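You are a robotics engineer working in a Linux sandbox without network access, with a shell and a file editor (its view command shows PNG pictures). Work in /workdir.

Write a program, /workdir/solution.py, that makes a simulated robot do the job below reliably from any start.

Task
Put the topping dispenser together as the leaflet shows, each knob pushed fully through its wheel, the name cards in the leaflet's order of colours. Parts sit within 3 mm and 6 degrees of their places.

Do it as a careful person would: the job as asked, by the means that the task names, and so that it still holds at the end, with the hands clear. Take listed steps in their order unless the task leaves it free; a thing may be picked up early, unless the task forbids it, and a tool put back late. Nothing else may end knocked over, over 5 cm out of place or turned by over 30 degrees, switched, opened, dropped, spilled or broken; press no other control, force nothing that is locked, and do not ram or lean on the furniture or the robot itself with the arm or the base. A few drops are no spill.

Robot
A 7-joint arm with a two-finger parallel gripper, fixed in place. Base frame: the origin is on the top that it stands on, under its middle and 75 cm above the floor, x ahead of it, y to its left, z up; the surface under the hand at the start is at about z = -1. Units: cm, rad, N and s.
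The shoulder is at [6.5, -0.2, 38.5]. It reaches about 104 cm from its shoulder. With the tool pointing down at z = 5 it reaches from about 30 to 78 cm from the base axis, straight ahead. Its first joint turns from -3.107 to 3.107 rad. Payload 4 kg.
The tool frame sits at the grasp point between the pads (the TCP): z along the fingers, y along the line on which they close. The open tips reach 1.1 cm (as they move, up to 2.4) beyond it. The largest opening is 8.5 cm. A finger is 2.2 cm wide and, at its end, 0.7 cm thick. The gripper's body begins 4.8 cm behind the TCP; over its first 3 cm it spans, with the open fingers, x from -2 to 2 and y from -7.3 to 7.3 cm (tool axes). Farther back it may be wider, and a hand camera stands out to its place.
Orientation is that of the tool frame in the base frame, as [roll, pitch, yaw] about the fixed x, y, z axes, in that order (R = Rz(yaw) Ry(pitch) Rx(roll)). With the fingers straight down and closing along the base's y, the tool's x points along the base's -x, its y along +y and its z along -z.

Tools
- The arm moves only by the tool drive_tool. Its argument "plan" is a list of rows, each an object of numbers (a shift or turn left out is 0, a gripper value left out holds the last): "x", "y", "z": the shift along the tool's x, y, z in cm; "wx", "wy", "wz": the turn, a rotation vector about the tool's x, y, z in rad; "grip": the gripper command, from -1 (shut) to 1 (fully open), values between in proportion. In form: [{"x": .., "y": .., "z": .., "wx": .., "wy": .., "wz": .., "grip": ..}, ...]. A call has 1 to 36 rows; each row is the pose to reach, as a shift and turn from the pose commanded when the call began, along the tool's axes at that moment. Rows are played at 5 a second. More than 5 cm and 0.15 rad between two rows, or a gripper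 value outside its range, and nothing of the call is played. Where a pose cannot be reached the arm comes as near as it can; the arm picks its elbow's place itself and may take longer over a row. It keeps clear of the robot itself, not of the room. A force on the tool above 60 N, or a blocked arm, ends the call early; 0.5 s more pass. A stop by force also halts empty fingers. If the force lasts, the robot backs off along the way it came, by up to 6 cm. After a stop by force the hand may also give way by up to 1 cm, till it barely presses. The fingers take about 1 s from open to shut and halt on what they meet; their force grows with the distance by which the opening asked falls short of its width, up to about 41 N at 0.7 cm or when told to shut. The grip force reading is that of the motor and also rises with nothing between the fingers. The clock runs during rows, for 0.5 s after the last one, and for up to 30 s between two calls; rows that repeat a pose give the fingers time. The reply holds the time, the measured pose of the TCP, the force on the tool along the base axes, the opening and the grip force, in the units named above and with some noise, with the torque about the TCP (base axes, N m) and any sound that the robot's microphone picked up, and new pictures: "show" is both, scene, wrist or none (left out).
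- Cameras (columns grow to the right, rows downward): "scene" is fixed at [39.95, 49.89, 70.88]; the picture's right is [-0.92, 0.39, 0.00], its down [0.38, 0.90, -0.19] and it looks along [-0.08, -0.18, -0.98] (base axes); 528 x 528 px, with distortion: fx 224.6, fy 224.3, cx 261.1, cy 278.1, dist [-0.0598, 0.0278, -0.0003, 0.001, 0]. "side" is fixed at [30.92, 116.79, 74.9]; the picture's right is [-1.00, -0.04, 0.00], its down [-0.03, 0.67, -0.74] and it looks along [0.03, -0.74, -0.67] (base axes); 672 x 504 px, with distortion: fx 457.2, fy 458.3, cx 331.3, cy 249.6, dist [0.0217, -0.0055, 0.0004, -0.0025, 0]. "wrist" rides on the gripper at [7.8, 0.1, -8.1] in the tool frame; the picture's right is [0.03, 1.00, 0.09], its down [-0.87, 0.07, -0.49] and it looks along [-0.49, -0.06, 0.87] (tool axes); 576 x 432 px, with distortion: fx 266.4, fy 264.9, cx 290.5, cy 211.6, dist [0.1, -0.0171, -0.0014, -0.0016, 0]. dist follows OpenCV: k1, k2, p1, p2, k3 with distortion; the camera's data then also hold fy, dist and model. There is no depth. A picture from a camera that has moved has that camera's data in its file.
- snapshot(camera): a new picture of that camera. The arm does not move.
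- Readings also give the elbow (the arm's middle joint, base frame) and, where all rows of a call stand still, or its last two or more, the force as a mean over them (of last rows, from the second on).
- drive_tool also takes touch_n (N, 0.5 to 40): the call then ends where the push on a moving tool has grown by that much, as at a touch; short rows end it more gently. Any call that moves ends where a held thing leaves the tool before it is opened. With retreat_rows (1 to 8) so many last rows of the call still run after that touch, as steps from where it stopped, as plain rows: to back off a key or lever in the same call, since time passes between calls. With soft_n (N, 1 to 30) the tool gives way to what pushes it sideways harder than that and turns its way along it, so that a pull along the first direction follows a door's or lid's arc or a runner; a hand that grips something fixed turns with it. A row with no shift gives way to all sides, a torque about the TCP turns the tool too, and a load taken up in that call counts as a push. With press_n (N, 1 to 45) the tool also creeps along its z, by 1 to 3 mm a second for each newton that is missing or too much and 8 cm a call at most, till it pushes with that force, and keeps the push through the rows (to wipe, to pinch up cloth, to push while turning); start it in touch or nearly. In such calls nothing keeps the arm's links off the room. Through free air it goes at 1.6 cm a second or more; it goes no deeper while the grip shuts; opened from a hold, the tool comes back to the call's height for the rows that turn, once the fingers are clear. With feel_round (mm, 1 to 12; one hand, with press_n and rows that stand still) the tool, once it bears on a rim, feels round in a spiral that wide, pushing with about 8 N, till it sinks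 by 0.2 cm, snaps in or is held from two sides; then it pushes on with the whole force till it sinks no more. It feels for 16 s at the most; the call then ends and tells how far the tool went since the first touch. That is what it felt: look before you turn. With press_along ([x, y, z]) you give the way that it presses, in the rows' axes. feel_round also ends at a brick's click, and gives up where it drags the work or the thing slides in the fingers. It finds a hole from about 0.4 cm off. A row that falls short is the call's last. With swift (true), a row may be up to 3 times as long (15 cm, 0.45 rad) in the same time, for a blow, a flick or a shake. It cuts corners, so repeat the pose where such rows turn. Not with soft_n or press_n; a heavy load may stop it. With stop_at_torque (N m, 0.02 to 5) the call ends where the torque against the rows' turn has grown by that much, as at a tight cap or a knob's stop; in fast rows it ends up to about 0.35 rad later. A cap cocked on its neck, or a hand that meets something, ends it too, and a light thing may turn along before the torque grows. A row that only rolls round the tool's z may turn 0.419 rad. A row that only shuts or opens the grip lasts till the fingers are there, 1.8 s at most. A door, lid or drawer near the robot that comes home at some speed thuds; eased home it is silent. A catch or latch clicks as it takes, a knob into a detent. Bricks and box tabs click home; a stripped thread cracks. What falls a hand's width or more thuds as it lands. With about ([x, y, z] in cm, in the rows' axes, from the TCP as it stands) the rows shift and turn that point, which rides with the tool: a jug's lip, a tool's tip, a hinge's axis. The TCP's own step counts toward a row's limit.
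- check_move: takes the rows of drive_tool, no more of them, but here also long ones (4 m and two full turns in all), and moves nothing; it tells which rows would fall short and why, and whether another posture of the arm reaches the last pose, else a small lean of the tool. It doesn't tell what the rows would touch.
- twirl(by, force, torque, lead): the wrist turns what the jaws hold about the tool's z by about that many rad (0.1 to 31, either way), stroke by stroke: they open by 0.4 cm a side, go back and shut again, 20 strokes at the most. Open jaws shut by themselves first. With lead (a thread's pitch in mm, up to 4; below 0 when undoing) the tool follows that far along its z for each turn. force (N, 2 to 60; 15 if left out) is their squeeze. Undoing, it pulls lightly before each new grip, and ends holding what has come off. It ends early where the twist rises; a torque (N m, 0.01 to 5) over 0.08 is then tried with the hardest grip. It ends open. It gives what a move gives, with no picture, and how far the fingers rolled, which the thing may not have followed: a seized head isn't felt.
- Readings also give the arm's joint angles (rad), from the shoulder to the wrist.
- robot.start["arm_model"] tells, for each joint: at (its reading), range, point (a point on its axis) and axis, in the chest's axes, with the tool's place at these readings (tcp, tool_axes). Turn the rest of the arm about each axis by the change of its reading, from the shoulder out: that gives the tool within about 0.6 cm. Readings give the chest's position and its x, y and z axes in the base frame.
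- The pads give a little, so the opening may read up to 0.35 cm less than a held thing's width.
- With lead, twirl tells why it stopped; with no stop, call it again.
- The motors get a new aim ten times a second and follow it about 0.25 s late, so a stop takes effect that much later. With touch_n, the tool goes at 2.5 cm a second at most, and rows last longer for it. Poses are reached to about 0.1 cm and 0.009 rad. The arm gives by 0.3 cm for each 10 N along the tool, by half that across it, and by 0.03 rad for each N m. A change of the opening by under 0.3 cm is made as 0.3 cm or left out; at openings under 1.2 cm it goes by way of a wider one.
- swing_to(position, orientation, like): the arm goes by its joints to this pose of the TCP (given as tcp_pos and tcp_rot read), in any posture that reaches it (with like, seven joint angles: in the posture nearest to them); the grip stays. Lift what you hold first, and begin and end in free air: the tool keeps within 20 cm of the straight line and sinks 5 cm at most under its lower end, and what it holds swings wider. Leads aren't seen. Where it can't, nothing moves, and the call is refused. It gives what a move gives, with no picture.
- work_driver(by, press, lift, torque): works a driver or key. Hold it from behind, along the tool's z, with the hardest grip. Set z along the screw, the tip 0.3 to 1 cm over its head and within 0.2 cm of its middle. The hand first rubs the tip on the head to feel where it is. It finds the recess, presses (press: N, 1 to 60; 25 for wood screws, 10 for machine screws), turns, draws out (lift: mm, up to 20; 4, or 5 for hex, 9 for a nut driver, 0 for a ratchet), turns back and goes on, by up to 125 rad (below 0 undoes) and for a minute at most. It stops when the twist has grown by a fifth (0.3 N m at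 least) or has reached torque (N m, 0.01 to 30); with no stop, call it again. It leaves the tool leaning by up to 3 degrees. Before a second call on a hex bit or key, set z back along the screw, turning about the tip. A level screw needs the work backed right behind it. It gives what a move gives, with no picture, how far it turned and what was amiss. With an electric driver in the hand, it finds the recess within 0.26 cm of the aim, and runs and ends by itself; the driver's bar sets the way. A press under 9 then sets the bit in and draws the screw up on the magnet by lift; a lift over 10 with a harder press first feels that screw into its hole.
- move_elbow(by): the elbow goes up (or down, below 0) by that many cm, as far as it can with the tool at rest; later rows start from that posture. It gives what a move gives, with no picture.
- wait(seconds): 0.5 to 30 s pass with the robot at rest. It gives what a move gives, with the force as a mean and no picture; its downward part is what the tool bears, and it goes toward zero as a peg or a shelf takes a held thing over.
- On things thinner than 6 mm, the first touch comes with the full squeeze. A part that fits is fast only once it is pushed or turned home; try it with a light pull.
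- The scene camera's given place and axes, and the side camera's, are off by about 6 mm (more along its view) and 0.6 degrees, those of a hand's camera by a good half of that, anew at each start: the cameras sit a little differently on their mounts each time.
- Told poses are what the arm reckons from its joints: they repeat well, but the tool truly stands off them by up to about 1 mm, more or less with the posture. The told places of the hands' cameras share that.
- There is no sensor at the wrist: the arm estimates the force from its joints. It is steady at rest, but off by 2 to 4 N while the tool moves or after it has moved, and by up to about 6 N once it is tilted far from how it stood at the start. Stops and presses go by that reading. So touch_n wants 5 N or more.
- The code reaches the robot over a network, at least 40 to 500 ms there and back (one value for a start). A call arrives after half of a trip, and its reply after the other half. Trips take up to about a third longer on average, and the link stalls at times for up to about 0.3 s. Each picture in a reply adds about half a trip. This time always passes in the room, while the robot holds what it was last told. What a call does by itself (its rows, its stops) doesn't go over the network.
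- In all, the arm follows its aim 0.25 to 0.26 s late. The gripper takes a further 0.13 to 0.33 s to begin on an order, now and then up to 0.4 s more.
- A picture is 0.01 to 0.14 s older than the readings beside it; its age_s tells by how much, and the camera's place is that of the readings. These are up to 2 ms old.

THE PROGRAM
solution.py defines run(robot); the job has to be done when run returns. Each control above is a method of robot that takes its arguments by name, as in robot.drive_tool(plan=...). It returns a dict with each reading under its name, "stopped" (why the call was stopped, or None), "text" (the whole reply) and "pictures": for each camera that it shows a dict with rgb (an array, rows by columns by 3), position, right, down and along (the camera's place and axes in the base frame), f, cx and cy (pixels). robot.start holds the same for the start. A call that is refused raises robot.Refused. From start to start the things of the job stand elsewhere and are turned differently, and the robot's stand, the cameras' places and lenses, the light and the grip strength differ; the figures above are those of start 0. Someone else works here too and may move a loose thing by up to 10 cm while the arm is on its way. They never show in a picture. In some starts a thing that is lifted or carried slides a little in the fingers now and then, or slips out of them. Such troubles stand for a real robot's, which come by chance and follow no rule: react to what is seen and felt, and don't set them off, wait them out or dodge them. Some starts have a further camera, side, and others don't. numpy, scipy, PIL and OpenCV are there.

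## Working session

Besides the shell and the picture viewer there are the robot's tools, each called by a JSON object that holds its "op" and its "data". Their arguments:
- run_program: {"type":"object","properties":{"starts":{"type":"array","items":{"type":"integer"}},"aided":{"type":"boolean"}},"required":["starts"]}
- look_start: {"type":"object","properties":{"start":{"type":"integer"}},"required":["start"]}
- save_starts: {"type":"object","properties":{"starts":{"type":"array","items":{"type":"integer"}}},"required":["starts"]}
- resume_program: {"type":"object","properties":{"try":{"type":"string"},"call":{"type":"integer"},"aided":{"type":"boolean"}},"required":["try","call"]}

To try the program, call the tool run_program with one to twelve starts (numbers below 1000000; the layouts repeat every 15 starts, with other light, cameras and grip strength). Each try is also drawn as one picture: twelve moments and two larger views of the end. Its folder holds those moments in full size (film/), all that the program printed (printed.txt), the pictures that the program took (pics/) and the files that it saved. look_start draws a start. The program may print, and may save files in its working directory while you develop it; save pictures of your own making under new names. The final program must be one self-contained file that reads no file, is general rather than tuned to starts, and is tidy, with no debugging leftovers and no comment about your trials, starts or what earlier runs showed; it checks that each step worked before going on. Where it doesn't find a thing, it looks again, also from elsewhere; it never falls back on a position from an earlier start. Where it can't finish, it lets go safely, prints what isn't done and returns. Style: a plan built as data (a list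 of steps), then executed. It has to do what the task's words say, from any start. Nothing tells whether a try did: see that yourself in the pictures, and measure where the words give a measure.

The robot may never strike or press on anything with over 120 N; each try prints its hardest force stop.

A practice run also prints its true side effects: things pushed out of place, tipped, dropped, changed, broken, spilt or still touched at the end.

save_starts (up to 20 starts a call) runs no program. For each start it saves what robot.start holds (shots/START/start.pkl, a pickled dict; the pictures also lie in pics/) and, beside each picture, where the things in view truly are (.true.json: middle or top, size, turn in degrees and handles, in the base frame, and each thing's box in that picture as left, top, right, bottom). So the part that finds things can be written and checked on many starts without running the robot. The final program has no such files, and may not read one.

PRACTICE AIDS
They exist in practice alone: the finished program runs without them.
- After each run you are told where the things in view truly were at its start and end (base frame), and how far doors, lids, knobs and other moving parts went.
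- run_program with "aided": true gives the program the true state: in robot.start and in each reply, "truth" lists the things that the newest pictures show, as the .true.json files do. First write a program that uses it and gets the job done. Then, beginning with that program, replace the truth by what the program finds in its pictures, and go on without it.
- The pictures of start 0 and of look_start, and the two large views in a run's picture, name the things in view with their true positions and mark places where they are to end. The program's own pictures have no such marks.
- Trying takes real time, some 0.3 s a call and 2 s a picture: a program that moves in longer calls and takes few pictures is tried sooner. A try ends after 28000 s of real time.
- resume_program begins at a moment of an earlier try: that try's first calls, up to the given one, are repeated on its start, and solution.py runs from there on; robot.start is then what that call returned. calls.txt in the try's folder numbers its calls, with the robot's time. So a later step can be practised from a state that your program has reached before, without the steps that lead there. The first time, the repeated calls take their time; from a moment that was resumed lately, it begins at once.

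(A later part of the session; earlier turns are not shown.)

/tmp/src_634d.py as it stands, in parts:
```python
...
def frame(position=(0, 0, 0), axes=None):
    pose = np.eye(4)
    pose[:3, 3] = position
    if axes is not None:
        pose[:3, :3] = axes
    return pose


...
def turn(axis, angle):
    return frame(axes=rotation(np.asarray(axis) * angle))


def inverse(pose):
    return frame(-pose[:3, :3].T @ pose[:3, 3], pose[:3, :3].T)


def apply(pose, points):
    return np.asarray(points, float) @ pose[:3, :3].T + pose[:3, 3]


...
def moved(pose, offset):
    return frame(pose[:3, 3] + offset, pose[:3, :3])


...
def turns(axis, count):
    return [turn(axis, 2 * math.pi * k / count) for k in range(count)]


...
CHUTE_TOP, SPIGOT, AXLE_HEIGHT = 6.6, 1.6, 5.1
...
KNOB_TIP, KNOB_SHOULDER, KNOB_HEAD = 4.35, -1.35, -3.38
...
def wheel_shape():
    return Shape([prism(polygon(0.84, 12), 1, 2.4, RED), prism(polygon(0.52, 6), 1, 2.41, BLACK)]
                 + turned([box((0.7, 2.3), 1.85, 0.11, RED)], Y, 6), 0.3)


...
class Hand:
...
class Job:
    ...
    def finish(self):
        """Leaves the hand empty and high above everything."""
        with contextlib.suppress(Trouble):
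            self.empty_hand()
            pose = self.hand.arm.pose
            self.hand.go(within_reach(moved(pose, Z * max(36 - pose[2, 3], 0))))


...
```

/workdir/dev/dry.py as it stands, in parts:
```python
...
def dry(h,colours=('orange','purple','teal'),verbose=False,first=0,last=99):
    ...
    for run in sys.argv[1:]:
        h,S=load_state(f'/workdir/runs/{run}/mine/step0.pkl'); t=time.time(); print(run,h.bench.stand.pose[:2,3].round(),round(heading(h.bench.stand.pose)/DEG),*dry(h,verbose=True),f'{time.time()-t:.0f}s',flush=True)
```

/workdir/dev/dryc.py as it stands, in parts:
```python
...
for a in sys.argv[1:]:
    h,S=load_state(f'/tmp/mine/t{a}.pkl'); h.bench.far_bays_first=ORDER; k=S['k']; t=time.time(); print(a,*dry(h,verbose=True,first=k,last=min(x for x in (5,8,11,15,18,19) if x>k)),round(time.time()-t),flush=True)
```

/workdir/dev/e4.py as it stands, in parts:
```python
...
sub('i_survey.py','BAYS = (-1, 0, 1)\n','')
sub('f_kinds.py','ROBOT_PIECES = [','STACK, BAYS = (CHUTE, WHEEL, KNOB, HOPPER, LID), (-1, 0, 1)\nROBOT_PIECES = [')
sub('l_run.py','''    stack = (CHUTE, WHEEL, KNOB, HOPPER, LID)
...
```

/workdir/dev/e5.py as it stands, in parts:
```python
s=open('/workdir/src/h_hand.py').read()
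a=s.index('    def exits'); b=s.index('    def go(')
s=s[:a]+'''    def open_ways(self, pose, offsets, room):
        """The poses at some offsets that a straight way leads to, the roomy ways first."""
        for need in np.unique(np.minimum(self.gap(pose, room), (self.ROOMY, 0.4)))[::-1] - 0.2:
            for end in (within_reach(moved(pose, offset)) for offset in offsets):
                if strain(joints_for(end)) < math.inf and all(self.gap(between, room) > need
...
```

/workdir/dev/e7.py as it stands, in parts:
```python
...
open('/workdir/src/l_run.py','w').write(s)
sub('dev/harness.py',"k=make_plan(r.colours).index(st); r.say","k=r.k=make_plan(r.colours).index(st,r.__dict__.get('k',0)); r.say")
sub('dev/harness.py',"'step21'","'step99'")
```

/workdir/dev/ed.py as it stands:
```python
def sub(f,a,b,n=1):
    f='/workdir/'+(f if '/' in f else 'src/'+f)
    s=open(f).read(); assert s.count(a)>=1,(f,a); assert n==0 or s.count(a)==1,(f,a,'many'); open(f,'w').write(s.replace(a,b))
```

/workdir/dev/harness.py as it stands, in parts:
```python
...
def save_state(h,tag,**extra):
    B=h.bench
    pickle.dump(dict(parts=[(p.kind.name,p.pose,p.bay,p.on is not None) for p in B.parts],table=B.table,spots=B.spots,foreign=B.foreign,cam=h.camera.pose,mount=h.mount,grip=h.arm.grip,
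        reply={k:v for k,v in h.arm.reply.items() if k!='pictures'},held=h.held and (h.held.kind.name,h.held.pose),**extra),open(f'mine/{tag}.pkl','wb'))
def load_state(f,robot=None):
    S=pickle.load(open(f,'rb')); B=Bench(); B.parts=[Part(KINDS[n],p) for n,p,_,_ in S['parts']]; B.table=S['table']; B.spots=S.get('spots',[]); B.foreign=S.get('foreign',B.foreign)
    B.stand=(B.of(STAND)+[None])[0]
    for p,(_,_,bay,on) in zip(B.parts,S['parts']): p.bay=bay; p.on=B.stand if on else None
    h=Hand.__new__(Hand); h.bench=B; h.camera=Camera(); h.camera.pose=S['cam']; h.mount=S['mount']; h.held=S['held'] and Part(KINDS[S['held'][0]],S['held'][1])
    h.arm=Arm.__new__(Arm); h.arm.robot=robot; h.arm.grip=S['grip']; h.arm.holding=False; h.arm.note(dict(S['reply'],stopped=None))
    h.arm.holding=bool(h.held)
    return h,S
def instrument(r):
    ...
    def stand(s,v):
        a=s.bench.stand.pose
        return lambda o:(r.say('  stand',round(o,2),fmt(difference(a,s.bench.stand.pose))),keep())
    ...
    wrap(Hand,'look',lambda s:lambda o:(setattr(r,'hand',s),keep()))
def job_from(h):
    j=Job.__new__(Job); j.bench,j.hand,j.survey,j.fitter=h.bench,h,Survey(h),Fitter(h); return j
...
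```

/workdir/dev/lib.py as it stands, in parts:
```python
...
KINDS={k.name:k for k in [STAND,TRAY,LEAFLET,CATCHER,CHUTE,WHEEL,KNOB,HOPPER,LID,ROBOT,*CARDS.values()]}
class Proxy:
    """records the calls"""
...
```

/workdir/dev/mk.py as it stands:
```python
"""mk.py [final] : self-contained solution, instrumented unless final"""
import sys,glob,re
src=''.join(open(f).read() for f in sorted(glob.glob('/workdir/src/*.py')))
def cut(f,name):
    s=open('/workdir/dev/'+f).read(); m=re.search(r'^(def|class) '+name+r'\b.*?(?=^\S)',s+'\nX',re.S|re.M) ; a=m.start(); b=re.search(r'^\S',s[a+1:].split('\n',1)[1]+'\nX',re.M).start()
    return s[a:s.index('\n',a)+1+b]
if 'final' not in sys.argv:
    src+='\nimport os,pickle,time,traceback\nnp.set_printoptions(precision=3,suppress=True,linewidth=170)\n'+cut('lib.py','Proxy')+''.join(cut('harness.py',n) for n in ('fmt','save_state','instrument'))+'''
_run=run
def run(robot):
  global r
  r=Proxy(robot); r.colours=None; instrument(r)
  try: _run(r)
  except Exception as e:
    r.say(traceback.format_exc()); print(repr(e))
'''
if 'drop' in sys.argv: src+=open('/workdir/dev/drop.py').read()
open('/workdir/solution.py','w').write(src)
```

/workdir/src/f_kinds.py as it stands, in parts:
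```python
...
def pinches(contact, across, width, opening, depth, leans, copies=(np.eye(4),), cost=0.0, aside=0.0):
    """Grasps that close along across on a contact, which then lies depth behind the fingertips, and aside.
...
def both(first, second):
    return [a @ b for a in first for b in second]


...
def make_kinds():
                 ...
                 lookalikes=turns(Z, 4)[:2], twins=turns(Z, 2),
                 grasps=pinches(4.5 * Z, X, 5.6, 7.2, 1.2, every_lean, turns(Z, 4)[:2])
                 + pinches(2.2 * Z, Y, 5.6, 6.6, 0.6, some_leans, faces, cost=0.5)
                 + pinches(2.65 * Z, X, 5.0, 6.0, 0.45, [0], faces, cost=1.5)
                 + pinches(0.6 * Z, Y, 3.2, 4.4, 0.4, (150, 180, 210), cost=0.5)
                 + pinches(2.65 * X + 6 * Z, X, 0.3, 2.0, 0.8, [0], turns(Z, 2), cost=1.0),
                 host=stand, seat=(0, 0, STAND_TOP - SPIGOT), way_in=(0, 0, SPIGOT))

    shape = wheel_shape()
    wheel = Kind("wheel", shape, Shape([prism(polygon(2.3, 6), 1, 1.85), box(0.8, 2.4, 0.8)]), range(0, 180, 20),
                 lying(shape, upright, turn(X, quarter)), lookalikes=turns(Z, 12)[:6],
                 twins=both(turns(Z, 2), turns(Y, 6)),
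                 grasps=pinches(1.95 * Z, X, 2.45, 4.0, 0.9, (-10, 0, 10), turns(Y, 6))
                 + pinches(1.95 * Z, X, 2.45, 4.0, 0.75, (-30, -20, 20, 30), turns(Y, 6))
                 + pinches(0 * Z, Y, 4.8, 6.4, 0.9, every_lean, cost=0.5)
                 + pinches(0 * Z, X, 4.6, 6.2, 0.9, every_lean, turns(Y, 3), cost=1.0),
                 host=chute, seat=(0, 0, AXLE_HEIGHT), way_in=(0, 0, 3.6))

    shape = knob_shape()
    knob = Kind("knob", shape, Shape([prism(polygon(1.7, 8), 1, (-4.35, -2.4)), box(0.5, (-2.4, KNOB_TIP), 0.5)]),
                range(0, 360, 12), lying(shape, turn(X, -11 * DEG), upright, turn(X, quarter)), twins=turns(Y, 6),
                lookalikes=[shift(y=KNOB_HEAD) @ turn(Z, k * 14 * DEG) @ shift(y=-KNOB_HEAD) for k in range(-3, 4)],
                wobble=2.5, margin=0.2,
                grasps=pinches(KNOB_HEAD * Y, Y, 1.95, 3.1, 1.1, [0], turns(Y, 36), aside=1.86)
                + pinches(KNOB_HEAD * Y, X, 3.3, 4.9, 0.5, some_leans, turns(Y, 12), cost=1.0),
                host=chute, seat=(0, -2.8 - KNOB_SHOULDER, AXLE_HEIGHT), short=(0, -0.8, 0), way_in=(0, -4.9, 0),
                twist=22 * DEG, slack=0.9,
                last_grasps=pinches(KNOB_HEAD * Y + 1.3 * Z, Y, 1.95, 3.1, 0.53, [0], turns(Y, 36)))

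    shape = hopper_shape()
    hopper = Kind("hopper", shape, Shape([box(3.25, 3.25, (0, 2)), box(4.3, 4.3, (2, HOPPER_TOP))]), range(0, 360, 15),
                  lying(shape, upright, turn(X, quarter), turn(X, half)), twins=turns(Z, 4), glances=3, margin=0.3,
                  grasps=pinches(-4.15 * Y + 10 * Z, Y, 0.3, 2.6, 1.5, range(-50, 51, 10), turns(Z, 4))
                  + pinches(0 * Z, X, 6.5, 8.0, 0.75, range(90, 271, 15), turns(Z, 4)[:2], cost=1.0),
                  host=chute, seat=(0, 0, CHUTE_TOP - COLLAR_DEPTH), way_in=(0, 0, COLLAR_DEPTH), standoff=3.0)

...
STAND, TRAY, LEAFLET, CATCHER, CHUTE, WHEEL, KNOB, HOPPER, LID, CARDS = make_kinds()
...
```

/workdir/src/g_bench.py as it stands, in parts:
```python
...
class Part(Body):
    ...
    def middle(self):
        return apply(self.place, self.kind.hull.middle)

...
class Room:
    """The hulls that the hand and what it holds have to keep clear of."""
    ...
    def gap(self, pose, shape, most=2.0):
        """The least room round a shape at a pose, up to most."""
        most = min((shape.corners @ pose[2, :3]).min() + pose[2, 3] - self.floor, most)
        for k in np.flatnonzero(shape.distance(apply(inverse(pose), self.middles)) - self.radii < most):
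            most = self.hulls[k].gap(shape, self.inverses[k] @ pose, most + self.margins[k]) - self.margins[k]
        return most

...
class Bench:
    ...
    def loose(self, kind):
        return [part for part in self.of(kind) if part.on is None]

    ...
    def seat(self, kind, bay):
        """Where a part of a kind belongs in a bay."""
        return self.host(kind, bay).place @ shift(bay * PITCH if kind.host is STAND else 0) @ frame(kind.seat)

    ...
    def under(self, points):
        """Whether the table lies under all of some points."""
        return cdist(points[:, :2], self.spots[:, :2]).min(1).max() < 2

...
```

```bash
cd /workdir/dev; python - <<'E'
from ed import sub
sub('f_kinds.py','''                 grasps=pinches(1.95 * Z, X, 2.45, 4.0, 0.9, (-10, 0, 10), turns(Y, 6))
                 + pinches(1.95 * Z, X, 2.45, 4.0, 0.75, (-30, -20, 20, 30), turns(Y, 6))
''','''                 grasps=pinches(1.95 * Z, X, 2.45, 4.0, 1.5, (-10, 0, 10), turns(Y, 6))
                 + pinches(1.95 * Z, X, 2.45, 4.0, 1.35, (-30, -20, 20, 30), turns(Y, 6))
                 + pinches(1.95 * Z - 1.3 * Y, X, 2.45, 3.4, 1.0, (45, 60, 75, 90, 105), faces, cost=1.0)
''')
sub('f_kinds.py','''    shape = wheel_shape()
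''','''    shape, faces = wheel_shape(), both(turns(Z, 2), turns(Y, 6))
''')
sub('f_kinds.py','''lookalikes=turns(Z, 12)[:6],
                 twins=both(turns(Z, 2), turns(Y, 6)),
''','''lookalikes=turns(Z, 12)[:6], twins=faces,
''')
sub('f_kinds.py',"seat=(0, 0, AXLE_HEIGHT), way_in=(0, 0, 3.6))","seat=(0, 0, AXLE_HEIGHT), short=(0, 0, 0.6), way_in=(0, 0, 3.0))")
sub('dev/mk.py',"""  r=Proxy(robot); r.colours=None; instrument(r)
""","""  r=Proxy(robot); r.colours=None; instrument(r); impatient(r)
""")
sub('dev/mk.py',"('fmt','save_state','instrument')","('fmt','save_state','instrument','impatient')")
sub('dev/harness.py',"def job_from(h):","""def impatient(r):
    f,g,depth=Job.carry_out,Hand.look,[0]
    def carry(s,st):
        depth[0]+=1; o=f(s,st); depth[0]-=1
        if o and not depth[0]: s.finish(); raise RuntimeError(f'NOT DONE {st} {o}')
        return o
    def look(s):
        if r.n>1350 or time.process_time()>1100: raise RuntimeError('TOO LONG')
        return g(s)
    Job.carry_out,Hand.look=carry,look
def job_from(h):""")
E
cat > mc.py <<'E'
"""mc.py seed seconds kind... : can a dropped part be fetched?"""
from dry import *
seed=int(sys.argv[1]); rng=np.random.default_rng(seed); t0=time.time(); N={}
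runs=[r for r in sorted(glob.glob('/workdir/runs/04[124]*/mine/step0.pkl')+glob.glob('/workdir/runs/03[5-9]*/mine/step0.pkl')) if 'start51' not in r]
FIRST={'chute':2,'wheel':5,'knob':8,'hopper':12,'lid':15,'purple card':19}
while time.time()-t0<float(sys.argv[2]):
    f=runs[rng.integers(len(runs))]; h,S=load_state(f); B=h.bench; at=0
    for name in sorted([a.replace('card','purple card') for a in sys.argv[3:]],key=FIRST.get):
        k=KINDS[name]
        if any('FAIL' in o for o in dry(h,first=at,last=FIRST[name])): break
        at=FIRST[name]; os.makedirs('/tmp/mine',exist_ok=True); os.chdir('/tmp'); save_state(h,f'mc{seed}')
        for trial in range(4):
            g,_=load_state(f'/tmp/mine/mc{seed}.pkl'); G=g.bench; L=G.loose(k); p=L[rng.integers(len(L))]; bay=int(rng.integers(3)-1)*(k.count>1)
            for q in L: G.parts.remove(q)
            room=Room(G.parts,-9); u=rng.uniform(0.1,1); c=(1-u)*p.middle+u*G.seat(k,bay)[:3,3]+np.r_[rng.normal(0,4,2),0]
            ri=rng.integers(len(k.rests))
            if 'card' in name or k is LID: ri=0
            if k is KNOB: ri=[0,0,2][ri]
            att=turn(Z,rng.uniform(0,7))@k.rests[ri]; att=moved(att,-apply(att,k.shape.middle)*(1,1,0))
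            for d in sorted(rng.normal(0,6,(400,2)),key=np.linalg.norm):
                pose=frame((*(c[:2]+d),G.table))@att
                if room.gap(pose,k.hull)>-0.05 and G.under(pose[None,:3,3]): break
            else: continue
            p.pose=pose; G.parts.append(p); tag=f'mc{seed}_{sum(map(sum,N.values()))}'; save_state(g,tag,bay=bay); t=time.time()
            G.far_bays_first=lambda kind:[bay]*3; loc=apply(inverse(G.stand.pose),p.middle).round(1); r=math.hypot(p.middle[0]-6,p.middle[1])
            near=min((round(Room([q],-9).gap(pose,k.hull,9),1),q.kind.name) for q in G.parts if q is not p)
            o=dry(g,first=FIRST[name],last=FIRST[name]+1); bad=any('FAIL' in x or 'LOOP' in x for x in o)
            N.setdefault((name,int(ri)),[0,0])[bad]+=1
            if bad: print(tag,name,ri,loc,f'r {r:.0f}',near[1],float(near[0]),[x[:60] for x in o],f'{time.time()-t:.0f}s',flush=True)
print(sorted(N.items()))
E
(timeout 560 python mc.py 1 300 wheel knob lid card > /tmp/mc1.txt 2>&1 &) ; timeout 560 python mc.py 2 300 wheel knob lid card > /tmp/mc2.txt 2>&1; sleep 15; cat /tmp/mc1.txt /tmp/mc2.txt | cut -c1-170
```

```text
mc1_2 wheel 0 [20.4 -0.   2. ] r 48 stand 0.30000001192092896 ['FAIL wheel (right) no grasp brings it there [[25.0, 44.0]]'] 11s
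mc1_4 knob 2 [32.  -5.3  4.3] r 61 tray 0.10000000149011612 ['FAIL knob (right) no grasp brings it there [[31.0, 55.0]]'] 5s
mc1_8 lid 0 [-12.2  10.7   1.6] r 14 stand 0.0 ['FAIL lid (right) no grasp brings it there [[14.0, 11.0]]'] 11s
mc1_20 knob 0 [  6.6 -12.8   1.1] r 39 crumb catcher 0.20000000298023224 ['FAIL knob (left) no grasp brings it there [[40.0, 20.0]]'] 8s
mc1_21 knob 0 [-3.  -9.8  1.1] r 32 crumb catcher 0.0 ['FAIL knob (left) no grasp brings it there [[36.0, 10.0]]'] 6s
mc1_26 lid 0 [ 1.  10.6  1.6] r 18 stand 0.20000000298023224 ['FAIL lid (right) no grasp brings it there [[16.0, 15.0]]'] 14s
mc1_36 knob 2 [31.2 -5.2  4.3] r 60 tray 0.20000000298023224 ['FAIL knob (right) no grasp brings it there [[31.0, 55.0]]'] 6s
mc1_39 knob 2 [-8.1  6.5  4.3] r 20 stand 0.10000000149011612 ['FAIL knob (left) no grasp brings it there [[18.0, 15.0]]'] 5s
mc1_49 wheel 1 [-10.7   7.1   2.4] r 12 stand 0.10000000149011612 ['FAIL wheel (left) no grasp brings it there [[17.0, -3.0]]'] 5s
mc1_54 knob 2 [24.4 -6.8  4.4] r 47 tray 0.5 ['FAIL knob (middle) no grasp brings it there [[51.0, 14.0]]'] 5s
mc1_67 wheel 0 [5.6 7.9 2. ] r 36 leaflet 0.20000000298023224 ['FAIL wheel (left) no grasp brings it there [[33.0, 23.0]]'] 11s
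mc1_68 knob 2 [23.8 -5.4  4.3] r 57 tray 0.30000001192092896 ['FAIL knob (right) no grasp brings it there [[56.0, 27.0]]'] 6s
mc1_69 knob 0 [18.7 -6.   1.1] r 52 tray 0.10000000149011612 ['FAIL knob (middle) no grasp brings it there [[52.0, 23.0]]'] 7s
mc1_71 knob 0 [21.2 -4.5  1.1] r 54 tray 0.0 ['FAIL knob (middle) no grasp brings it there [[53.0, 26.0]]'] 6s
mc1_100 knob 2 [30.2  6.6  4.4] r 52 tray 0.30000001192092896 ['FAIL knob (middle) no grasp brings it there [[30.0, 47.0]]'] 6s
mc1_102 knob 0 [ 1.7 -9.9  1.1] r 39 crumb catcher 0.4000000059604645 ['FAIL knob (middle) no grasp brings it there [[42.0, 16.0]]'] 8s
mc1_103 knob 2 [0.6 6.6 4.4] r 26 stand 0.10000000149011612 ['FAIL knob (middle) no grasp brings it there [[25.0, 17.0]]'] 5s
mc1_105 lid 0 [ 2.1 11.   1.6] r 25 stand 0.5 ['FAIL lid (right) no grasp brings it there [[21.0, 20.0]]'] 24s
[(('knob', 0), [12, 5]), (('knob', 2), [4, 7]), (('lid', 0), [25, 3]), (('purple card', 0), [28, 0]), (('wheel', 0), [16, 2]), (('wheel', 1), [9, 1])]
mc2_6 knob 0 [  3.2 -11.9   1.1] r 41 crumb catcher 0.20000000298023224 ['FAIL knob (middle) no grasp brings it there [[39.0, 24.0]]'] 7s
mc2_7 knob 0 [-16.   -9.    1.1] r 29 stand 0.10000000149011612 ['FAIL knob (left) no grasp brings it there [[34.0, 5.0]]'] 8s
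mc2_13 purple card 0 [7.8 7.8 0.2] r 34 stand 0.20000000298023224 ['FAIL purple card (middle) no grasp brings it there [[20.0, 3'] 1s
mc2_15 purple card 0 [20.8 -0.8  0.2] r 49 tray 0.0 ['FAIL purple card (middle) no grasp brings it there [[30.0, 4'] 2s
mc2_20 knob 0 [12.7 -9.5  1.1] r 46 crumb catcher 0.20000000298023224 ['FAIL knob (left) no grasp brings it there [[35.0, 36.0]]'] 7s
mc2_22 knob 0 [20.8  0.7  1.1] r 48 stand 0.0 ['FAIL knob (right) no grasp brings it there [[25.0, 44.0]]'] 8s
mc2_23 knob 2 [37.5 -5.5  4.4] r 66 tray -0.0 ['FAIL knob (middle) no grasp brings it there [[31.0, 61.0]]'] 5s
mc2_38 knob 2 [18.7 -4.2  4.4] r 48 stand -0.0 ['FAIL knob (left) no grasp brings it there [[52.0, 14.0]]'] 5s
mc2_39 knob 2 [19.  -3.1  4.4] r 48 stand 0.30000001192092896 ['FAIL knob (middle) no grasp brings it there [[52.0, 15.0]]'] 5s
mc2_67 knob 2 [18.2 -8.5  4.4] r 49 stand 0.0 ['FAIL knob (right) no grasp brings it there [[25.0, 46.0]]'] 5s
mc2_80 knob 2 [24.2  4.4  4.3] r 47 tray -0.0 ['FAIL knob (right) no grasp brings it there [[31.0, 40.0]]'] 4s
mc2_81 knob 0 [-2.8  9.5  1.1] r 21 stand 0.4000000059604645 ['FAIL knob (left) no grasp brings it there [[22.0, 15.0]]'] 6s
mc2_82 knob 2 [18.8  3.1  4.3] r 43 stand 0.10000000149011612 ['FAIL knob (left) no grasp brings it there [[31.0, 35.0]]'] 6s
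mc2_86 lid 0 [-17.9  10.2   1.6] r 13 stand 0.20000000298023224 ['FAIL lid (left) no grasp brings it there [[19.0, -0.0]]'] 12s
mc2_94 wheel 0 [10.8  8.1  2. ] r 34 stand 0.6000000238418579 ['FAIL wheel (left) no grasp brings it there [[25.0, 28.0]]'] 11s
mc2_96 knob 0 [15.7  8.4  1.1] r 38 stand 0.10000000149011612 ['FAIL knob (right) no grasp brings it there [[26.0, 33.0]]'] 8s
mc2_99 knob 0 [4.1 6.3 1.1] r 29 stand 0.20000000298023224 ['FAIL knob (middle) no grasp brings it there [[26.0, 21.0]]'] 7s
mc2_106 purple card 0 [-1.7  6.7  0.2] r 24 stand 0.0 ['FAIL purple card (middle) no grasp brings it there [[25.0, 1'] 1s
mc2_112 knob 0 [12.6  7.1  1.1] r 32 stand -0.0 ['FAIL knob (left) no grasp brings it there [[36.0, -9.0]]'] 9s
mc2_115 knob 0 [17.1 -7.6  1.1] r 46 stand 0.10000000149011612 ['FAIL knob (right) no grasp brings it there [[47.0, -20.0]]'] 9s
mc2_122 purple card 0 [20.2  1.5  0.2] r 41 stand -0.0 ['FAIL purple card (middle) no grasp brings it there [[46.0, -'] 3s
mc2_123 purple card 0 [20.3  1.7  0.2] r 41 tray 0.30000001192092896 ['FAIL purple card (middle) no grasp brings it there [[46.0, -'] 2s
[(('knob', 0), [13, 9]), (('knob', 2), [4, 6]), (('lid', 0), [31, 1]), (('purple card', 0), [23, 5]), (('wheel', 0), [8, 1]), (('wheel', 1), [23, 0])]
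```

```bash
cd /workdir/dev; python - <<'E'
from ed import sub
sub('f_kinds.py','''                + pinches(KNOB_HEAD * Y, X, 3.3, 4.9, 0.5, some_leans, turns(Y, 12), cost=1.0),
''','''                + pinches(KNOB_HEAD * Y, X, 3.3, 4.9, 0.5, some_leans, turns(Y, 12), cost=1.0)
                + pinches(0.2 * Y, X, 0.95, 2.2, 0.6, (-40, -20, 0, 25), turns(Y, 12), cost=1.5)
                + pinches(2.4 * Y, X, 0.95, 2.2, 0.35, (-90, -70, -45, -20, 0), turns(Y, 12), cost=2.0),
''')
E
(timeout 560 python mc.py 3 240 knob > /tmp/mc1.txt 2>&1 &) ; timeout 500 python dry.py 041_start0 041_start1 041_start2 041_start3 041_start4 044_start50 041_start6 041_start7 041_start8 044_start54 044_start55 042_start41 042_start42; sleep 100; cat /tmp/mc1.txt | cut -c1-170
```

```text
041_start0 [27. 28.] 101 lid2.6 lay-lid crum0.5 chut0.3 chut0.2 chut1.0 whee1.1 whee2.6 whee3.0 lay-wheel whee0.8 knob2.0 knob3.3 knob3.4 hopp0.1 hopp0.1 hopp0.3 lid0.3 lid2.8 lid6.2 oran1.9 purp3.5 teal3.2 13s
041_start1 [27. 22.] 84 crum0.5 chut0.7 chut0.1 chut0.2 whee1.6 whee1.9 whee2.7 knob3.5 knob2.4 knob2.2 hopp0.1 hopp0.1 hopp0.3 lid0.1 lid0.1 lid0.8 oran1.6 purp2.1 teal3.2 11s
041_start2 [35. 14.] 46 crum0.5 chut1.3 chut0.9 chut3.9 whee1.9 whee1.1 whee2.1 knob8.8 knob2.5 knob2.2 hopp0.1 hopp0.2 hopp0.3 lid0.1 lid0.2 lid0.8 oran3.4 purp2.3 teal1.8 10s
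041_start3 [27. 13.] 88 crum0.6 chut0.7 chut0.7 chut0.2 whee1.6 whee1.3 whee3.4 knob2.1 knob2.3 knob2.6 hopp0.1 hopp0.1 hopp0.8 lid0.1 lid0.1 lid0.6 oran1.6 purp3.6 teal1.6 10s
041_start4 [25. 23.] 89 crum0.6 chut0.9 chut0.2 chut0.6 whee1.5 whee1.0 whee2.3 lay-wheel whee0.8 knob4.3 knob2.3 knob4.4 hopp0.1 hopp0.1 hopp1.1 lid0.2 lid0.1 lid1.6 oran1.9 purp3.7 teal1.6 10s
044_start50 [30. -0.] 49 crum0.7 chut1.2 chut0.7 chut1.1 whee1.8 whee1.4 whee1.0 knob3.5 knob3.2 knob2.2 hopp0.1 hopp0.2 hopp0.7 lid0.1 lid0.2 lid1.0 oran1.6 purp2.0 teal2.0 10s
041_start6 [37.  6.] 72 crum0.7 chut0.4 chut0.3 chut0.4 whee1.2 whee1.9 whee2.6 lay-wheel whee0.8 knob1.6 knob2.0 knob2.2 hopp0.2 hopp0.3 hopp0.3 lid0.1 lid0.1 lid3.0 oran3.2 purp2.1 teal1.8 12s
041_start7 [31. 16.] 81 crum0.6 chut0.5 chut0.1 chut0.1 whee1.3 whee0.9 whee1.7 knob2.1 knob2.0 knob2.1 hopp0.1 hopp0.2 hopp0.4 lid0.1 lid0.2 lid0.6 oran1.8 purp2.4 teal1.7 11s
041_start8 [24. 25.] 114 crum0.6 chut0.3 chut0.1 chut0.2 whee1.3 whee2.2 whee2.5 lay-wheel whee0.8 knob1.8 knob2.3 knob2.4 hopp0.2 hopp0.4 hopp0.6 lid0.1 lid0.3 lid1.6 oran3.1 purp2.4 teal1.9 10s
044_start54 [24. 19.] 79 lid0.4 lay-lid crum0.6 chut2.6 chut0.6 chut1.2 whee2.2 whee1.3 whee1.0 knob9.9 knob3.5 knob2.3 hopp0.1 hopp0.2 hopp1.2 lid0.1 lid0.2 lid0.9 oran3.0 purp2.3 teal1.9 13s
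044_start55 [36. -6.] 56 crum0.6 chut0.3 chut0.2 chut0.2 whee1.1 whee2.2 whee2.4 knob1.8 knob2.1 knob4.9 hopp0.1 hopp0.3 hopp0.4 lid0.1 lid0.2 lid0.7 oran2.9 purp3.5 teal2.0 8s
042_start41 [ 28. -21.] 27 crum0.5 chut0.2 chut0.1 chut0.2 whee1.0 whee1.1 whee1.5 knob1.9 knob3.4 knob5.1 hopp0.1 hopp0.1 hopp0.4 lid0.0 lid0.1 lid0.1 oran1.8 purp2.5 teal1.7 10s
042_start42 [35.  5.] 40 crum0.7 chut0.9 chut0.2 chut0.3 whee1.8 whee1.0 whee2.9 lay-wheel whee0.8 knob7.7 knob2.6 knob4.2 hopp0.2 hopp0.3 hopp0.6 lid0.1 lid0.1 FAIL lid (left) it wasn't found [] 8s
mc3_0 knob 0 [-2.1  7.7  1.1] r 28 stand 0.10000000149011612 ['FAIL knob (left) no grasp brings it there [[20.0, 24.0]]'] 10s
mc3_7 knob 0 [0.  9.3 1.1] r 25 stand 0.30000001192092896 ['FAIL knob (middle) no grasp brings it there [[16.0, 24.0]]'] 12s
mc3_15 knob 0 [-4.7  9.5  1.1] r 17 stand 0.10000000149011612 ['FAIL knob (left) no grasp brings it there [[13.0, 16.0]]'] 8s
mc3_18 knob 2 [2.2 6.4 4.4] r 26 stand -0.0 ['FAIL knob (left) no grasp brings it there [[27.0, -14.0]]'] 11s
mc3_22 knob 0 [-7.2  9.4  1.1] r 16 stand 0.10000000149011612 ['FAIL knob (left) no grasp brings it there [[20.0, -8.0]]'] 10s
mc3_26 knob 0 [11.   6.4  1.1] r 38 stand 0.20000000298023224 ['FAIL knob (middle) no grasp brings it there [[40.0, 17.0]]'] 12s
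mc3_32 knob 0 [12.6 -9.8  1.1] r 40 crumb catcher -0.0 ['FAIL knob (middle) no grasp brings it there [[37.0, 26.0]]'] 12s
mc3_37 knob 0 [ 45.4 -10.9   1.1] r 76 tray 0.0 ['FAIL knob (right) no grasp brings it there [[43.0, 66.0]]'] 7s
mc3_48 knob 0 [0.7 9.7 1.1] r 18 stand 0.4000000059604645 ['FAIL knob (left) no grasp brings it there [[23.0, 7.0]]'] 9s
mc3_53 knob 0 [18.4 -6.1  1.1] r 52 stand 0.20000000298023224 ['FAIL knob (right) no grasp brings it there [[29.0, 47.0]]'] 11s
```

```bash
cd /workdir; pkill -f mc.py; python dev/mk.py; python -c "import solution"
```

```text
(no output)
```

{"op": "run_program", "data": {"starts": [38,45,50,56,57,58,59,60]}}

```text
start 38: the program ran to its end; ended at 2000 s after 812 calls; force stops 0; side effects: none; picture: runs/046_start38/film.png
truly, at the start (base frame, cm): topping dispenser stand middle [25.6, 26.0, 4.2], turned 114.0 degrees; crumb catcher middle [44.6, 28.8, 0.7], turned 100.0 degrees; granola name card middle [32.7, 64.7, 2.0], turned -89.0 degrees; wheel chute middle [16.2, 47.1, 3.2], turned 108.0 degrees; portion wheel middle [16.6, 67.1, 1.9], turned 78.0 degrees; dispenser knob middle [39.7, 49.7, 2.1], turned 91.0 degrees; topping hopper middle [50.6, -16.0, 5.6], turned 130.0 degrees; hopper lid middle [49.9, 2.3, 1.5], turned 111.0 degrees; raisins name card middle [32.9, 57.1, 2.0], turned -89.0 degrees; wheel chute middle [18.8, 56.7, 3.2], turned 121.0 degrees; portion wheel middle [51.4, 60.5, 1.9], turned 91.0 degrees; dispenser knob middle [38.9, 57.7, 2.1], turned 69.0 degrees; topping hopper middle [37.4, -18.0, 5.6], turned 74.0 degrees; hopper lid middle [39.0, -3.0, 1.5], turned 77.0 degrees; almonds name card middle [33.0, 49.5, 2.0], turned 91.0 degrees; wheel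 chute middle [50.4, 49.4, 3.2], turned 96.0 degrees
truly, at the end (base frame, cm): topping dispenser stand middle [25.4, 25.9, 4.2], turned 114.0 degrees; crumb catcher middle [26.5, 26.4, 1.3], turned 114.0 degrees; granola name card middle [32.7, 64.7, 2.0], turned -89.0 degrees; wheel chute middle [28.5, 15.9, 10.2], turned 114.0 degrees; portion wheel middle [28.5, 15.8, 12.0], turned 113.0 degrees; dispenser knob middle [29.9, 16.4, 11.9], turned 113.0 degrees; topping hopper middle [19.9, 35.1, 18.6], turned 114.0 degrees; hopper lid middle [49.9, 2.3, 1.5], turned 111.0 degrees; raisins name card middle [32.9, 57.1, 2.0], turned -89.0 degrees; wheel chute middle [24.1, 25.4, 10.2], turned 114.0 degrees; portion wheel middle [24.1, 25.5, 12.0], turned 117.0 degrees; dispenser knob middle [25.5, 26.1, 11.9], turned 115.0 degrees; topping hopper middle [28.9, 14.6, 18.8], turned -156.0 degrees; hopper lid middle [39.0, -3.0, 1.5], turned 77.0 degrees; almonds name card middle [33.0, 49.5, 2.0], turned 91.0 degrees; wheel chute middle [20.0, 35.0, 10.2], turned 114.0 degrees
[539] hopper (middle): it slipped out of the fingers
[630] hopper (left): it doesn't sit in its place
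[660] hopper (left): it isn't where it was
[699] hopper (left): it doesn't show in its place
[732] hopper (left): it doesn't show in its place
[762] hopper (left): it doesn't show in its place
[792] hopper (left): it doesn't show in its place
RuntimeError("NOT DONE hopper (left) it doesn't show in its place")

start 45: the program ran to its end; ended at 2185 s after 798 calls; force stops 0; side effects: none; picture: runs/046_start45/film.png
truly, at the start (base frame, cm): topping dispenser stand middle [27.9, 28.1, 3.3], turned 101.0 degrees; crumb catcher middle [40.9, 36.1, -0.2], turned 104.0 degrees; granola name card middle [22.5, 56.2, 1.1], turned 107.0 degrees; wheel chute middle [11.2, 48.4, 2.3], turned 78.0 degrees; portion wheel middle [39.1, 63.4, 1.1], turned 90.0 degrees; dispenser knob middle [28.0, 60.0, 1.3], turned 58.0 degrees; topping hopper middle [55.9, -3.0, 4.8], turned 91.0 degrees; hopper lid middle [48.1, 14.2, 0.7], turned 123.0 degrees; raisins name card middle [20.2, 63.5, 1.1], turned -73.0 degrees; wheel chute middle [8.4, 60.3, 2.3], turned 85.0 degrees; portion wheel middle [37.9, 70.3, 1.1], turned 115.0 degrees; dispenser knob middle [25.8, 66.4, 1.3], turned 98.0 degrees; topping hopper middle [42.0, -8.4, 4.8], turned 98.0 degrees; hopper lid middle [36.8, 2.7, 0.7], turned 76.0 degrees; almonds name card middle [17.9, 70.7, 1.1], turned 107.0 degrees; wheel chute middle [9.6, 72.6, 2.3], turned 130.0 degrees
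truly, at the end (base frame, cm): topping dispenser stand middle [27.7, 28.1, 3.3], turned 102.0 degrees; crumb catcher middle [28.8, 28.4, 0.4], turned 102.0 degrees; granola name card middle [34.8, 18.9, 7.3], turned 102.0 degrees; wheel chute middle [26.3, 27.9, 9.3], turned 102.0 degrees; portion wheel middle [28.5, 17.6, 11.2], turned 101.0 degrees; dispenser knob middle [27.9, 28.3, 11.1], turned 103.0 degrees; topping hopper middle [26.4, 28.0, 17.7], turned 101.0 degrees; hopper lid middle [26.4, 28.1, 24.3], turned 101.0 degrees; raisins name card middle [32.7, 29.1, 7.3], turned 102.0 degrees; wheel chute middle [28.5, 17.6, 9.3], turned 102.0 degrees; portion wheel middle [26.4, 28.0, 11.2], turned 103.0 degrees; dispenser knob middle [30.0, 17.9, 11.1], turned 101.0 degrees; topping hopper middle [24.2, 38.2, 17.7], turned 102.0 degrees; hopper lid middle [24.2, 38.2, 24.3], turned 102.0 degrees; almonds name card middle [30.5, 39.5, 7.3], turned -79.0 degrees; wheel chute middle [24.2, 38.2, 9.3], turned 102.0 degrees

start 50: the program ran to its end; ended at 2067 s after 665 calls; force stops 0; side effects: none; picture: runs/046_start50/film.png
truly, at the start (base frame, cm): topping dispenser stand middle [30.9, -1.0, 3.6], turned 49.0 degrees; crumb catcher middle [47.5, -15.8, 0.1], turned 27.0 degrees; granola name card middle [55.0, 13.4, 1.4], turned -133.0 degrees; wheel chute middle [46.6, 15.7, 2.6], turned 61.0 degrees; portion wheel middle [51.3, 22.8, 1.3], turned 40.0 degrees; dispenser knob middle [60.1, 9.8, 1.5], turned 59.0 degrees; topping hopper middle [19.3, -46.3, 5.0], turned 45.0 degrees; hopper lid middle [29.6, -36.3, 0.9], turned 40.0 degrees; raisins name card middle [60.2, 18.9, 1.4], turned -133.0 degrees; wheel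 chute middle [63.6, -2.4, 2.6], turned 13.0 degrees; portion wheel middle [72.5, -1.1, 1.3], turned 23.0 degrees; dispenser knob middle [65.1, 14.3, 1.5], turned 47.0 degrees; topping hopper middle [10.6, -36.7, 5.0], turned 62.0 degrees; hopper lid middle [23.2, -26.2, 0.9], turned 35.0 degrees; almonds name card middle [65.5, 24.4, 1.4], turned -133.0 degrees; wheel chute middle [81.3, 8.0, 2.6], turned 48.0 degrees
truly, at the end (base frame, cm): topping dispenser stand middle [30.9, -1.0, 3.6], turned 48.0 degrees; crumb catcher middle [31.8, -1.7, 0.7], turned 48.0 degrees; granola name card middle [53.3, 16.1, 1.3], turned -135.0 degrees; wheel chute middle [64.7, 22.9, 4.1], turned -91.0 degrees; portion wheel middle [60.1, 18.2, 3.9], turned 145.0 degrees; dispenser knob middle [58.1, 11.2, 1.5], turned 76.0 degrees; topping hopper middle [19.3, -46.3, 5.0], turned 45.0 degrees; hopper lid middle [29.6, -36.3, 0.9], turned 40.0 degrees; raisins name card middle [58.7, 21.4, 1.3], turned -135.0 degrees; wheel chute middle [58.7, 17.2, 3.9], turned 123.0 degrees; portion wheel middle [46.6, 20.0, 1.3], turned 59.0 degrees; dispenser knob middle [64.7, 15.0, 1.8], turned 66.0 degrees; topping hopper middle [10.6, -36.7, 5.0], turned 62.0 degrees; hopper lid middle [23.2, -26.2, 0.9], turned 35.0 degrees; almonds name card middle [64.1, 26.7, 1.3], turned -135.0 degrees; wheel chute middle [23.0, -8.0, 9.6], turned 48.0 degrees
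[84] crumb catcher (middle): the fingers didn't close on it
[107] crumb catcher (middle): it slipped out of the fingers
[321] knob (left): its tip didn't go into the wheel
[345] chute (left): it doesn't show in its place
[481] knob (left): it isn't where it was
[555] knob (left): its tip didn't go into the wheel
[580] chute (left): it doesn't show in its place
[630] knob (left): it isn't where it was
RuntimeError('TOO LONG')

start 56: the program ran to its end; ended at 55 s after 25 calls; force stops 0; side effects: none; picture: runs/046_start56/film.png
truly, at the start (base frame, cm): topping dispenser stand middle [29.0, -21.9, 3.5], turned 27.0 degrees; crumb catcher middle [37.2, -35.9, 0.0], turned 25.0 degrees; granola name card middle [62.2, -1.6, 1.3], turned -143.0 degrees; wheel chute middle [43.3, 2.0, 2.5], turned 35.0 degrees; portion wheel middle [78.5, -15.8, 1.2], turned 34.0 degrees; dispenser knob middle [54.0, -14.9, 1.4], turned -12.0 degrees; topping hopper middle [6.2, -56.2, 4.9], turned 22.0 degrees; hopper lid middle [16.1, -49.6, 0.8], turned 38.0 degrees; raisins name card middle [50.0, -10.7, 1.3], turned -143.0 degrees; wheel chute middle [53.8, 0.8, 2.5], turned 6.0 degrees; portion wheel middle [63.1, -22.3, 1.2], turned 45.0 degrees; dispenser knob middle [60.1, -11.4, 1.4], turned -31.0 degrees; topping hopper middle [0.0, -43.8, 4.9], turned 21.0 degrees; hopper lid middle [10.9, -39.1, 0.8], turned 27.0 degrees; almonds name card middle [56.1, -6.1, 1.3], turned -143.0 degrees; wheel chute middle [69.9, -19.7, 2.5], turned 24.0 degrees
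truly, at the end (base frame, cm): topping dispenser stand middle [29.0, -21.9, 3.5], turned 27.0 degrees; crumb catcher middle [37.2, -35.9, 0.0], turned 25.0 degrees; granola name card middle [62.2, -1.6, 1.3], turned -143.0 degrees; wheel chute middle [43.3, 2.0, 2.5], turned 35.0 degrees; portion wheel middle [78.5, -15.8, 1.2], turned 34.0 degrees; dispenser knob middle [54.0, -14.9, 1.4], turned -12.0 degrees; topping hopper middle [6.2, -56.2, 4.9], turned 22.0 degrees; hopper lid middle [16.1, -49.6, 0.8], turned 38.0 degrees; raisins name card middle [50.0, -10.7, 1.3], turned -143.0 degrees; wheel chute middle [53.8, 0.8, 2.5], turned 6.0 degrees; portion wheel middle [63.1, -22.3, 1.2], turned 45.0 degrees; dispenser knob middle [60.1, -11.4, 1.4], turned -31.0 degrees; topping hopper middle [0.0, -43.8, 4.9], turned 21.0 degrees; hopper lid middle [10.9, -39.1, 0.8], turned 27.0 degrees; almonds name card middle [56.1, -6.1, 1.3], turned -143.0 degrees; wheel chute middle [69.9, -19.7, 2.5], turned 24.0 degrees
Nothing is done: the stand can't be made out.

start 57: the program ran to its end; ended at 1871 s after 786 calls; force stops 0; side effects: none; picture: runs/046_start57/film.png
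truly, at the start (base frame, cm): topping dispenser stand middle [36.2, 3.7, 3.8], turned 40.0 degrees; crumb catcher middle [55.0, -9.5, 0.3], turned 55.0 degrees; granola name card middle [63.4, 36.0, 1.6], turned -124.0 degrees; wheel chute middle [74.6, 17.9, 2.8], turned 69.0 degrees; portion wheel middle [56.2, 40.6, 1.6], turned 50.0 degrees; dispenser knob middle [61.2, 20.5, 1.8], turned 56.0 degrees; topping hopper middle [31.1, -45.9, 5.3], turned 62.0 degrees; hopper lid middle [39.2, -33.6, 1.2], turned 49.0 degrees; raisins name card middle [59.2, 29.7, 1.6], turned 55.0 degrees; wheel chute middle [52.0, 33.2, 2.8], turned 47.0 degrees; portion wheel middle [82.0, 28.8, 1.6], turned 36.0 degrees; dispenser knob middle [64.8, 26.1, 1.8], turned 26.0 degrees; topping hopper middle [17.4, -35.4, 5.3], turned 73.0 degrees; hopper lid middle [28.7, -27.0, 1.2], turned 42.0 degrees; almonds name card middle [55.0, 23.4, 1.6], turned 56.0 degrees; wheel chute middle [69.9, 11.0, 2.8], turned 61.0 degrees
truly, at the end (base frame, cm): topping dispenser stand middle [35.9, 4.0, 3.8], turned 40.0 degrees; crumb catcher middle [36.7, 3.0, 0.9], turned 40.0 degrees; granola name card middle [31.1, -6.7, 7.8], turned 40.0 degrees; wheel chute middle [43.2, 11.7, 9.8], turned 40.0 degrees; portion wheel middle [27.1, -1.7, 11.7], turned 40.0 degrees; dispenser knob middle [28.0, -2.9, 11.6], turned 40.0 degrees; topping hopper middle [43.2, 11.7, 18.2], turned 41.0 degrees; hopper lid middle [27.0, -1.6, 24.8], turned 40.0 degrees; raisins name card middle [39.2, 0.0, 7.8], turned 40.0 degrees; wheel chute middle [27.0, -1.7, 9.8], turned 39.0 degrees; portion wheel middle [43.2, 11.7, 11.7], turned 43.0 degrees; dispenser knob middle [36.1, 3.9, 11.6], turned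 40.0 degrees; topping hopper middle [35.1, 5.1, 18.2], turned 40.0 degrees; hopper lid middle [35.1, 5.2, 24.8], turned 40.0 degrees; almonds name card middle [47.2, 6.7, 7.8], turned 40.0 degrees; wheel chute middle [35.1, 5.1, 9.8], turned 40.0 degrees
[212] wheel (right): it slipped out of the fingers

start 58: the program ran to its end; ended at 1989 s after 784 calls; force stops 0; side effects: none; picture: runs/046_start58/film.png
truly, at the start (base frame, cm): topping dispenser stand middle [32.4, -9.7, 4.1], turned 49.0 degrees; crumb catcher middle [43.3, -25.1, 0.6], turned 37.0 degrees; granola name card middle [64.5, 11.3, 1.9], turned 38.0 degrees; wheel chute middle [73.7, -4.7, 3.1], turned 38.0 degrees; portion wheel middle [61.8, 25.9, 1.9], turned 15.0 degrees; dispenser knob middle [62.6, 1.2, 1.9], turned 108.0 degrees; topping hopper middle [14.9, -50.1, 5.6], turned 48.0 degrees; hopper lid middle [23.9, -41.5, 1.5], turned 34.0 degrees; raisins name card middle [58.5, 6.5, 1.9], turned -142.0 degrees; wheel chute middle [83.5, 1.4, 3.1], turned 41.0 degrees; portion wheel middle [64.6, -9.7, 1.9], turned 13.0 degrees; dispenser knob middle [68.7, 6.0, 2.1], turned 38.0 degrees; topping hopper middle [4.3, -39.9, 5.6], turned 36.0 degrees; hopper lid middle [18.2, -30.8, 1.5], turned 30.0 degrees; almonds name card middle [70.5, 16.0, 1.9], turned 38.0 degrees; wheel chute middle [47.2, 7.8, 3.1], turned 50.0 degrees
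truly, at the end (base frame, cm): topping dispenser stand middle [32.3, -9.6, 4.1], turned 49.0 degrees; crumb catcher middle [33.2, -10.3, 1.2], turned 49.0 degrees; granola name card middle [29.3, -20.8, 8.1], turned 49.0 degrees; wheel chute middle [31.2, -8.7, 10.1], turned 49.0 degrees; portion wheel middle [24.4, -16.7, 12.0], turned 48.0 degrees; dispenser knob middle [39.3, -1.8, 11.9], turned 50.0 degrees; topping hopper middle [38.1, -0.8, 18.5], turned 49.0 degrees; hopper lid middle [38.1, -0.8, 25.1], turned 49.0 degrees; raisins name card middle [36.1, -12.9, 8.1], turned -131.0 degrees; wheel chute middle [38.1, -0.9, 10.1], turned 49.0 degrees; portion wheel middle [31.2, -8.6, 11.9], turned 49.0 degrees; dispenser knob middle [32.4, -9.6, 11.9], turned 49.0 degrees; topping hopper middle [24.5, -16.6, 18.5], turned 49.0 degrees; hopper lid middle [31.2, -8.6, 25.1], turned 49.0 degrees; almonds name card middle [43.0, -5.0, 8.1], turned -131.0 degrees; wheel chute middle [24.5, -16.6, 10.1], turned 49.0 degrees
[640] lid (left): the fingers didn't close on it

start 59: the program ran to its end; ended at 1953 s after 808 calls; force stops 0; side effects: none; picture: runs/046_start59/film.png
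truly, at the start (base frame, cm): topping dispenser stand middle [22.5, 20.6, 4.0], turned 105.0 degrees; crumb catcher middle [39.7, 18.6, 0.5], turned 100.0 degrees; granola name card middle [27.0, 50.2, 1.8], turned -82.0 degrees; wheel chute middle [11.9, 46.4, 3.0], turned 108.0 degrees; portion wheel middle [14.1, 54.2, 1.8], turned 97.0 degrees; dispenser knob middle [33.1, 50.3, 2.0], turned 111.0 degrees; topping hopper middle [48.6, -19.5, 5.5], turned 109.0 degrees; hopper lid middle [46.5, -4.9, 1.4], turned 106.0 degrees; raisins name card middle [26.1, 57.7, 1.8], turned 96.0 degrees; wheel chute middle [32.5, 39.8, 3.0], turned 45.0 degrees; portion wheel middle [8.8, 64.8, 1.8], turned 58.0 degrees; dispenser knob middle [32.7, 58.6, 2.0], turned 98.0 degrees; topping hopper middle [32.0, -18.2, 5.5], turned 105.0 degrees; hopper lid middle [33.2, -3.4, 1.4], turned 81.0 degrees; almonds name card middle [25.1, 65.2, 1.8], turned -82.0 degrees; wheel chute middle [46.3, 44.1, 3.0], turned 91.0 degrees
truly, at the end (base frame, cm): topping dispenser stand middle [22.3, 20.6, 4.0], turned 105.0 degrees; crumb catcher middle [23.5, 20.8, 1.1], turned 105.0 degrees; granola name card middle [29.9, 11.8, 8.0], turned -75.0 degrees; wheel chute middle [21.0, 20.3, 10.0], turned 106.0 degrees; portion wheel middle [23.7, 10.1, 11.9], turned 105.0 degrees; dispenser knob middle [25.2, 10.5, 11.8], turned 105.0 degrees; topping hopper middle [21.1, 20.4, 18.4], turned 106.0 degrees; hopper lid middle [18.3, 30.5, 25.0], turned 106.0 degrees; raisins name card middle [27.2, 21.9, 8.0], turned 105.0 degrees; wheel chute middle [23.8, 10.1, 10.0], turned 105.0 degrees; portion wheel middle [21.0, 20.4, 11.8], turned 106.0 degrees; dispenser knob middle [22.5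, 20.8, 11.8], turned 106.0 degrees; topping hopper middle [18.2, 30.4, 18.4], turned 105.0 degrees; hopper lid middle [21.1, 20.4, 25.0], turned 106.0 degrees; almonds name card middle [24.5, 32.1, 8.0], turned 105.0 degrees; wheel chute middle [18.2, 30.4, 10.0], turned 105.0 degrees
[72] crumb catcher (middle): it slipped out of the fingers
[705] purple card (middle): it slipped out of the fingers

start 60: the program ran to its end; ended at 1985 s after 778 calls; force stops 0; side effects: none; picture: runs/046_start60/film.png
truly, at the start (base frame, cm): topping dispenser stand middle [27.9, 28.1, 3.3], turned 101.0 degrees; crumb catcher middle [40.9, 36.1, -0.2], turned 104.0 degrees; granola name card middle [22.5, 56.2, 1.1], turned 107.0 degrees; wheel chute middle [11.2, 48.4, 2.3], turned 78.0 degrees; portion wheel middle [39.1, 63.4, 1.1], turned 90.0 degrees; dispenser knob middle [28.0, 60.0, 1.3], turned 58.0 degrees; topping hopper middle [55.9, -3.0, 4.8], turned 91.0 degrees; hopper lid middle [48.1, 14.2, 0.7], turned 123.0 degrees; raisins name card middle [20.2, 63.5, 1.1], turned -73.0 degrees; wheel chute middle [8.4, 60.3, 2.3], turned 85.0 degrees; portion wheel middle [37.9, 70.3, 1.1], turned 115.0 degrees; dispenser knob middle [25.8, 66.4, 1.3], turned 98.0 degrees; topping hopper middle [42.0, -8.4, 4.8], turned 98.0 degrees; hopper lid middle [36.8, 2.7, 0.7], turned 76.0 degrees; almonds name card middle [17.9, 70.7, 1.1], turned 107.0 degrees; wheel chute middle [9.6, 72.6, 2.3], turned 130.0 degrees
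truly, at the end (base frame, cm): topping dispenser stand middle [27.8, 28.2, 3.3], turned 101.0 degrees; crumb catcher middle [29.0, 28.5, 0.4], turned 101.0 degrees; granola name card middle [34.9, 18.8, 7.3], turned 101.0 degrees; wheel chute middle [26.5, 28.0, 9.3], turned 101.0 degrees; portion wheel middle [28.5, 17.6, 11.2], turned 101.0 degrees; dispenser knob middle [28.0, 28.3, 11.1], turned 102.0 degrees; topping hopper middle [26.4, 28.0, 17.7], turned 101.0 degrees; hopper lid middle [26.4, 28.0, 24.3], turned 11.0 degrees; raisins name card middle [32.8, 29.2, 7.3], turned 102.0 degrees; wheel chute middle [28.5, 17.6, 9.3], turned 101.0 degrees; portion wheel middle [26.5, 28.0, 11.1], turned 102.0 degrees; dispenser knob middle [30.0, 17.9, 11.1], turned 101.0 degrees; topping hopper middle [24.5, 38.2, 17.7], turned 101.0 degrees; hopper lid middle [24.6, 38.2, 24.3], turned 101.0 degrees; almonds name card middle [30.8, 39.5, 7.3], turned -79.0 degrees; wheel chute middle [24.4, 38.2, 9.3], turned 101.0 degrees
[122] chute (middle): it isn't where it was
[714] teal card (right): it isn't where it was
```

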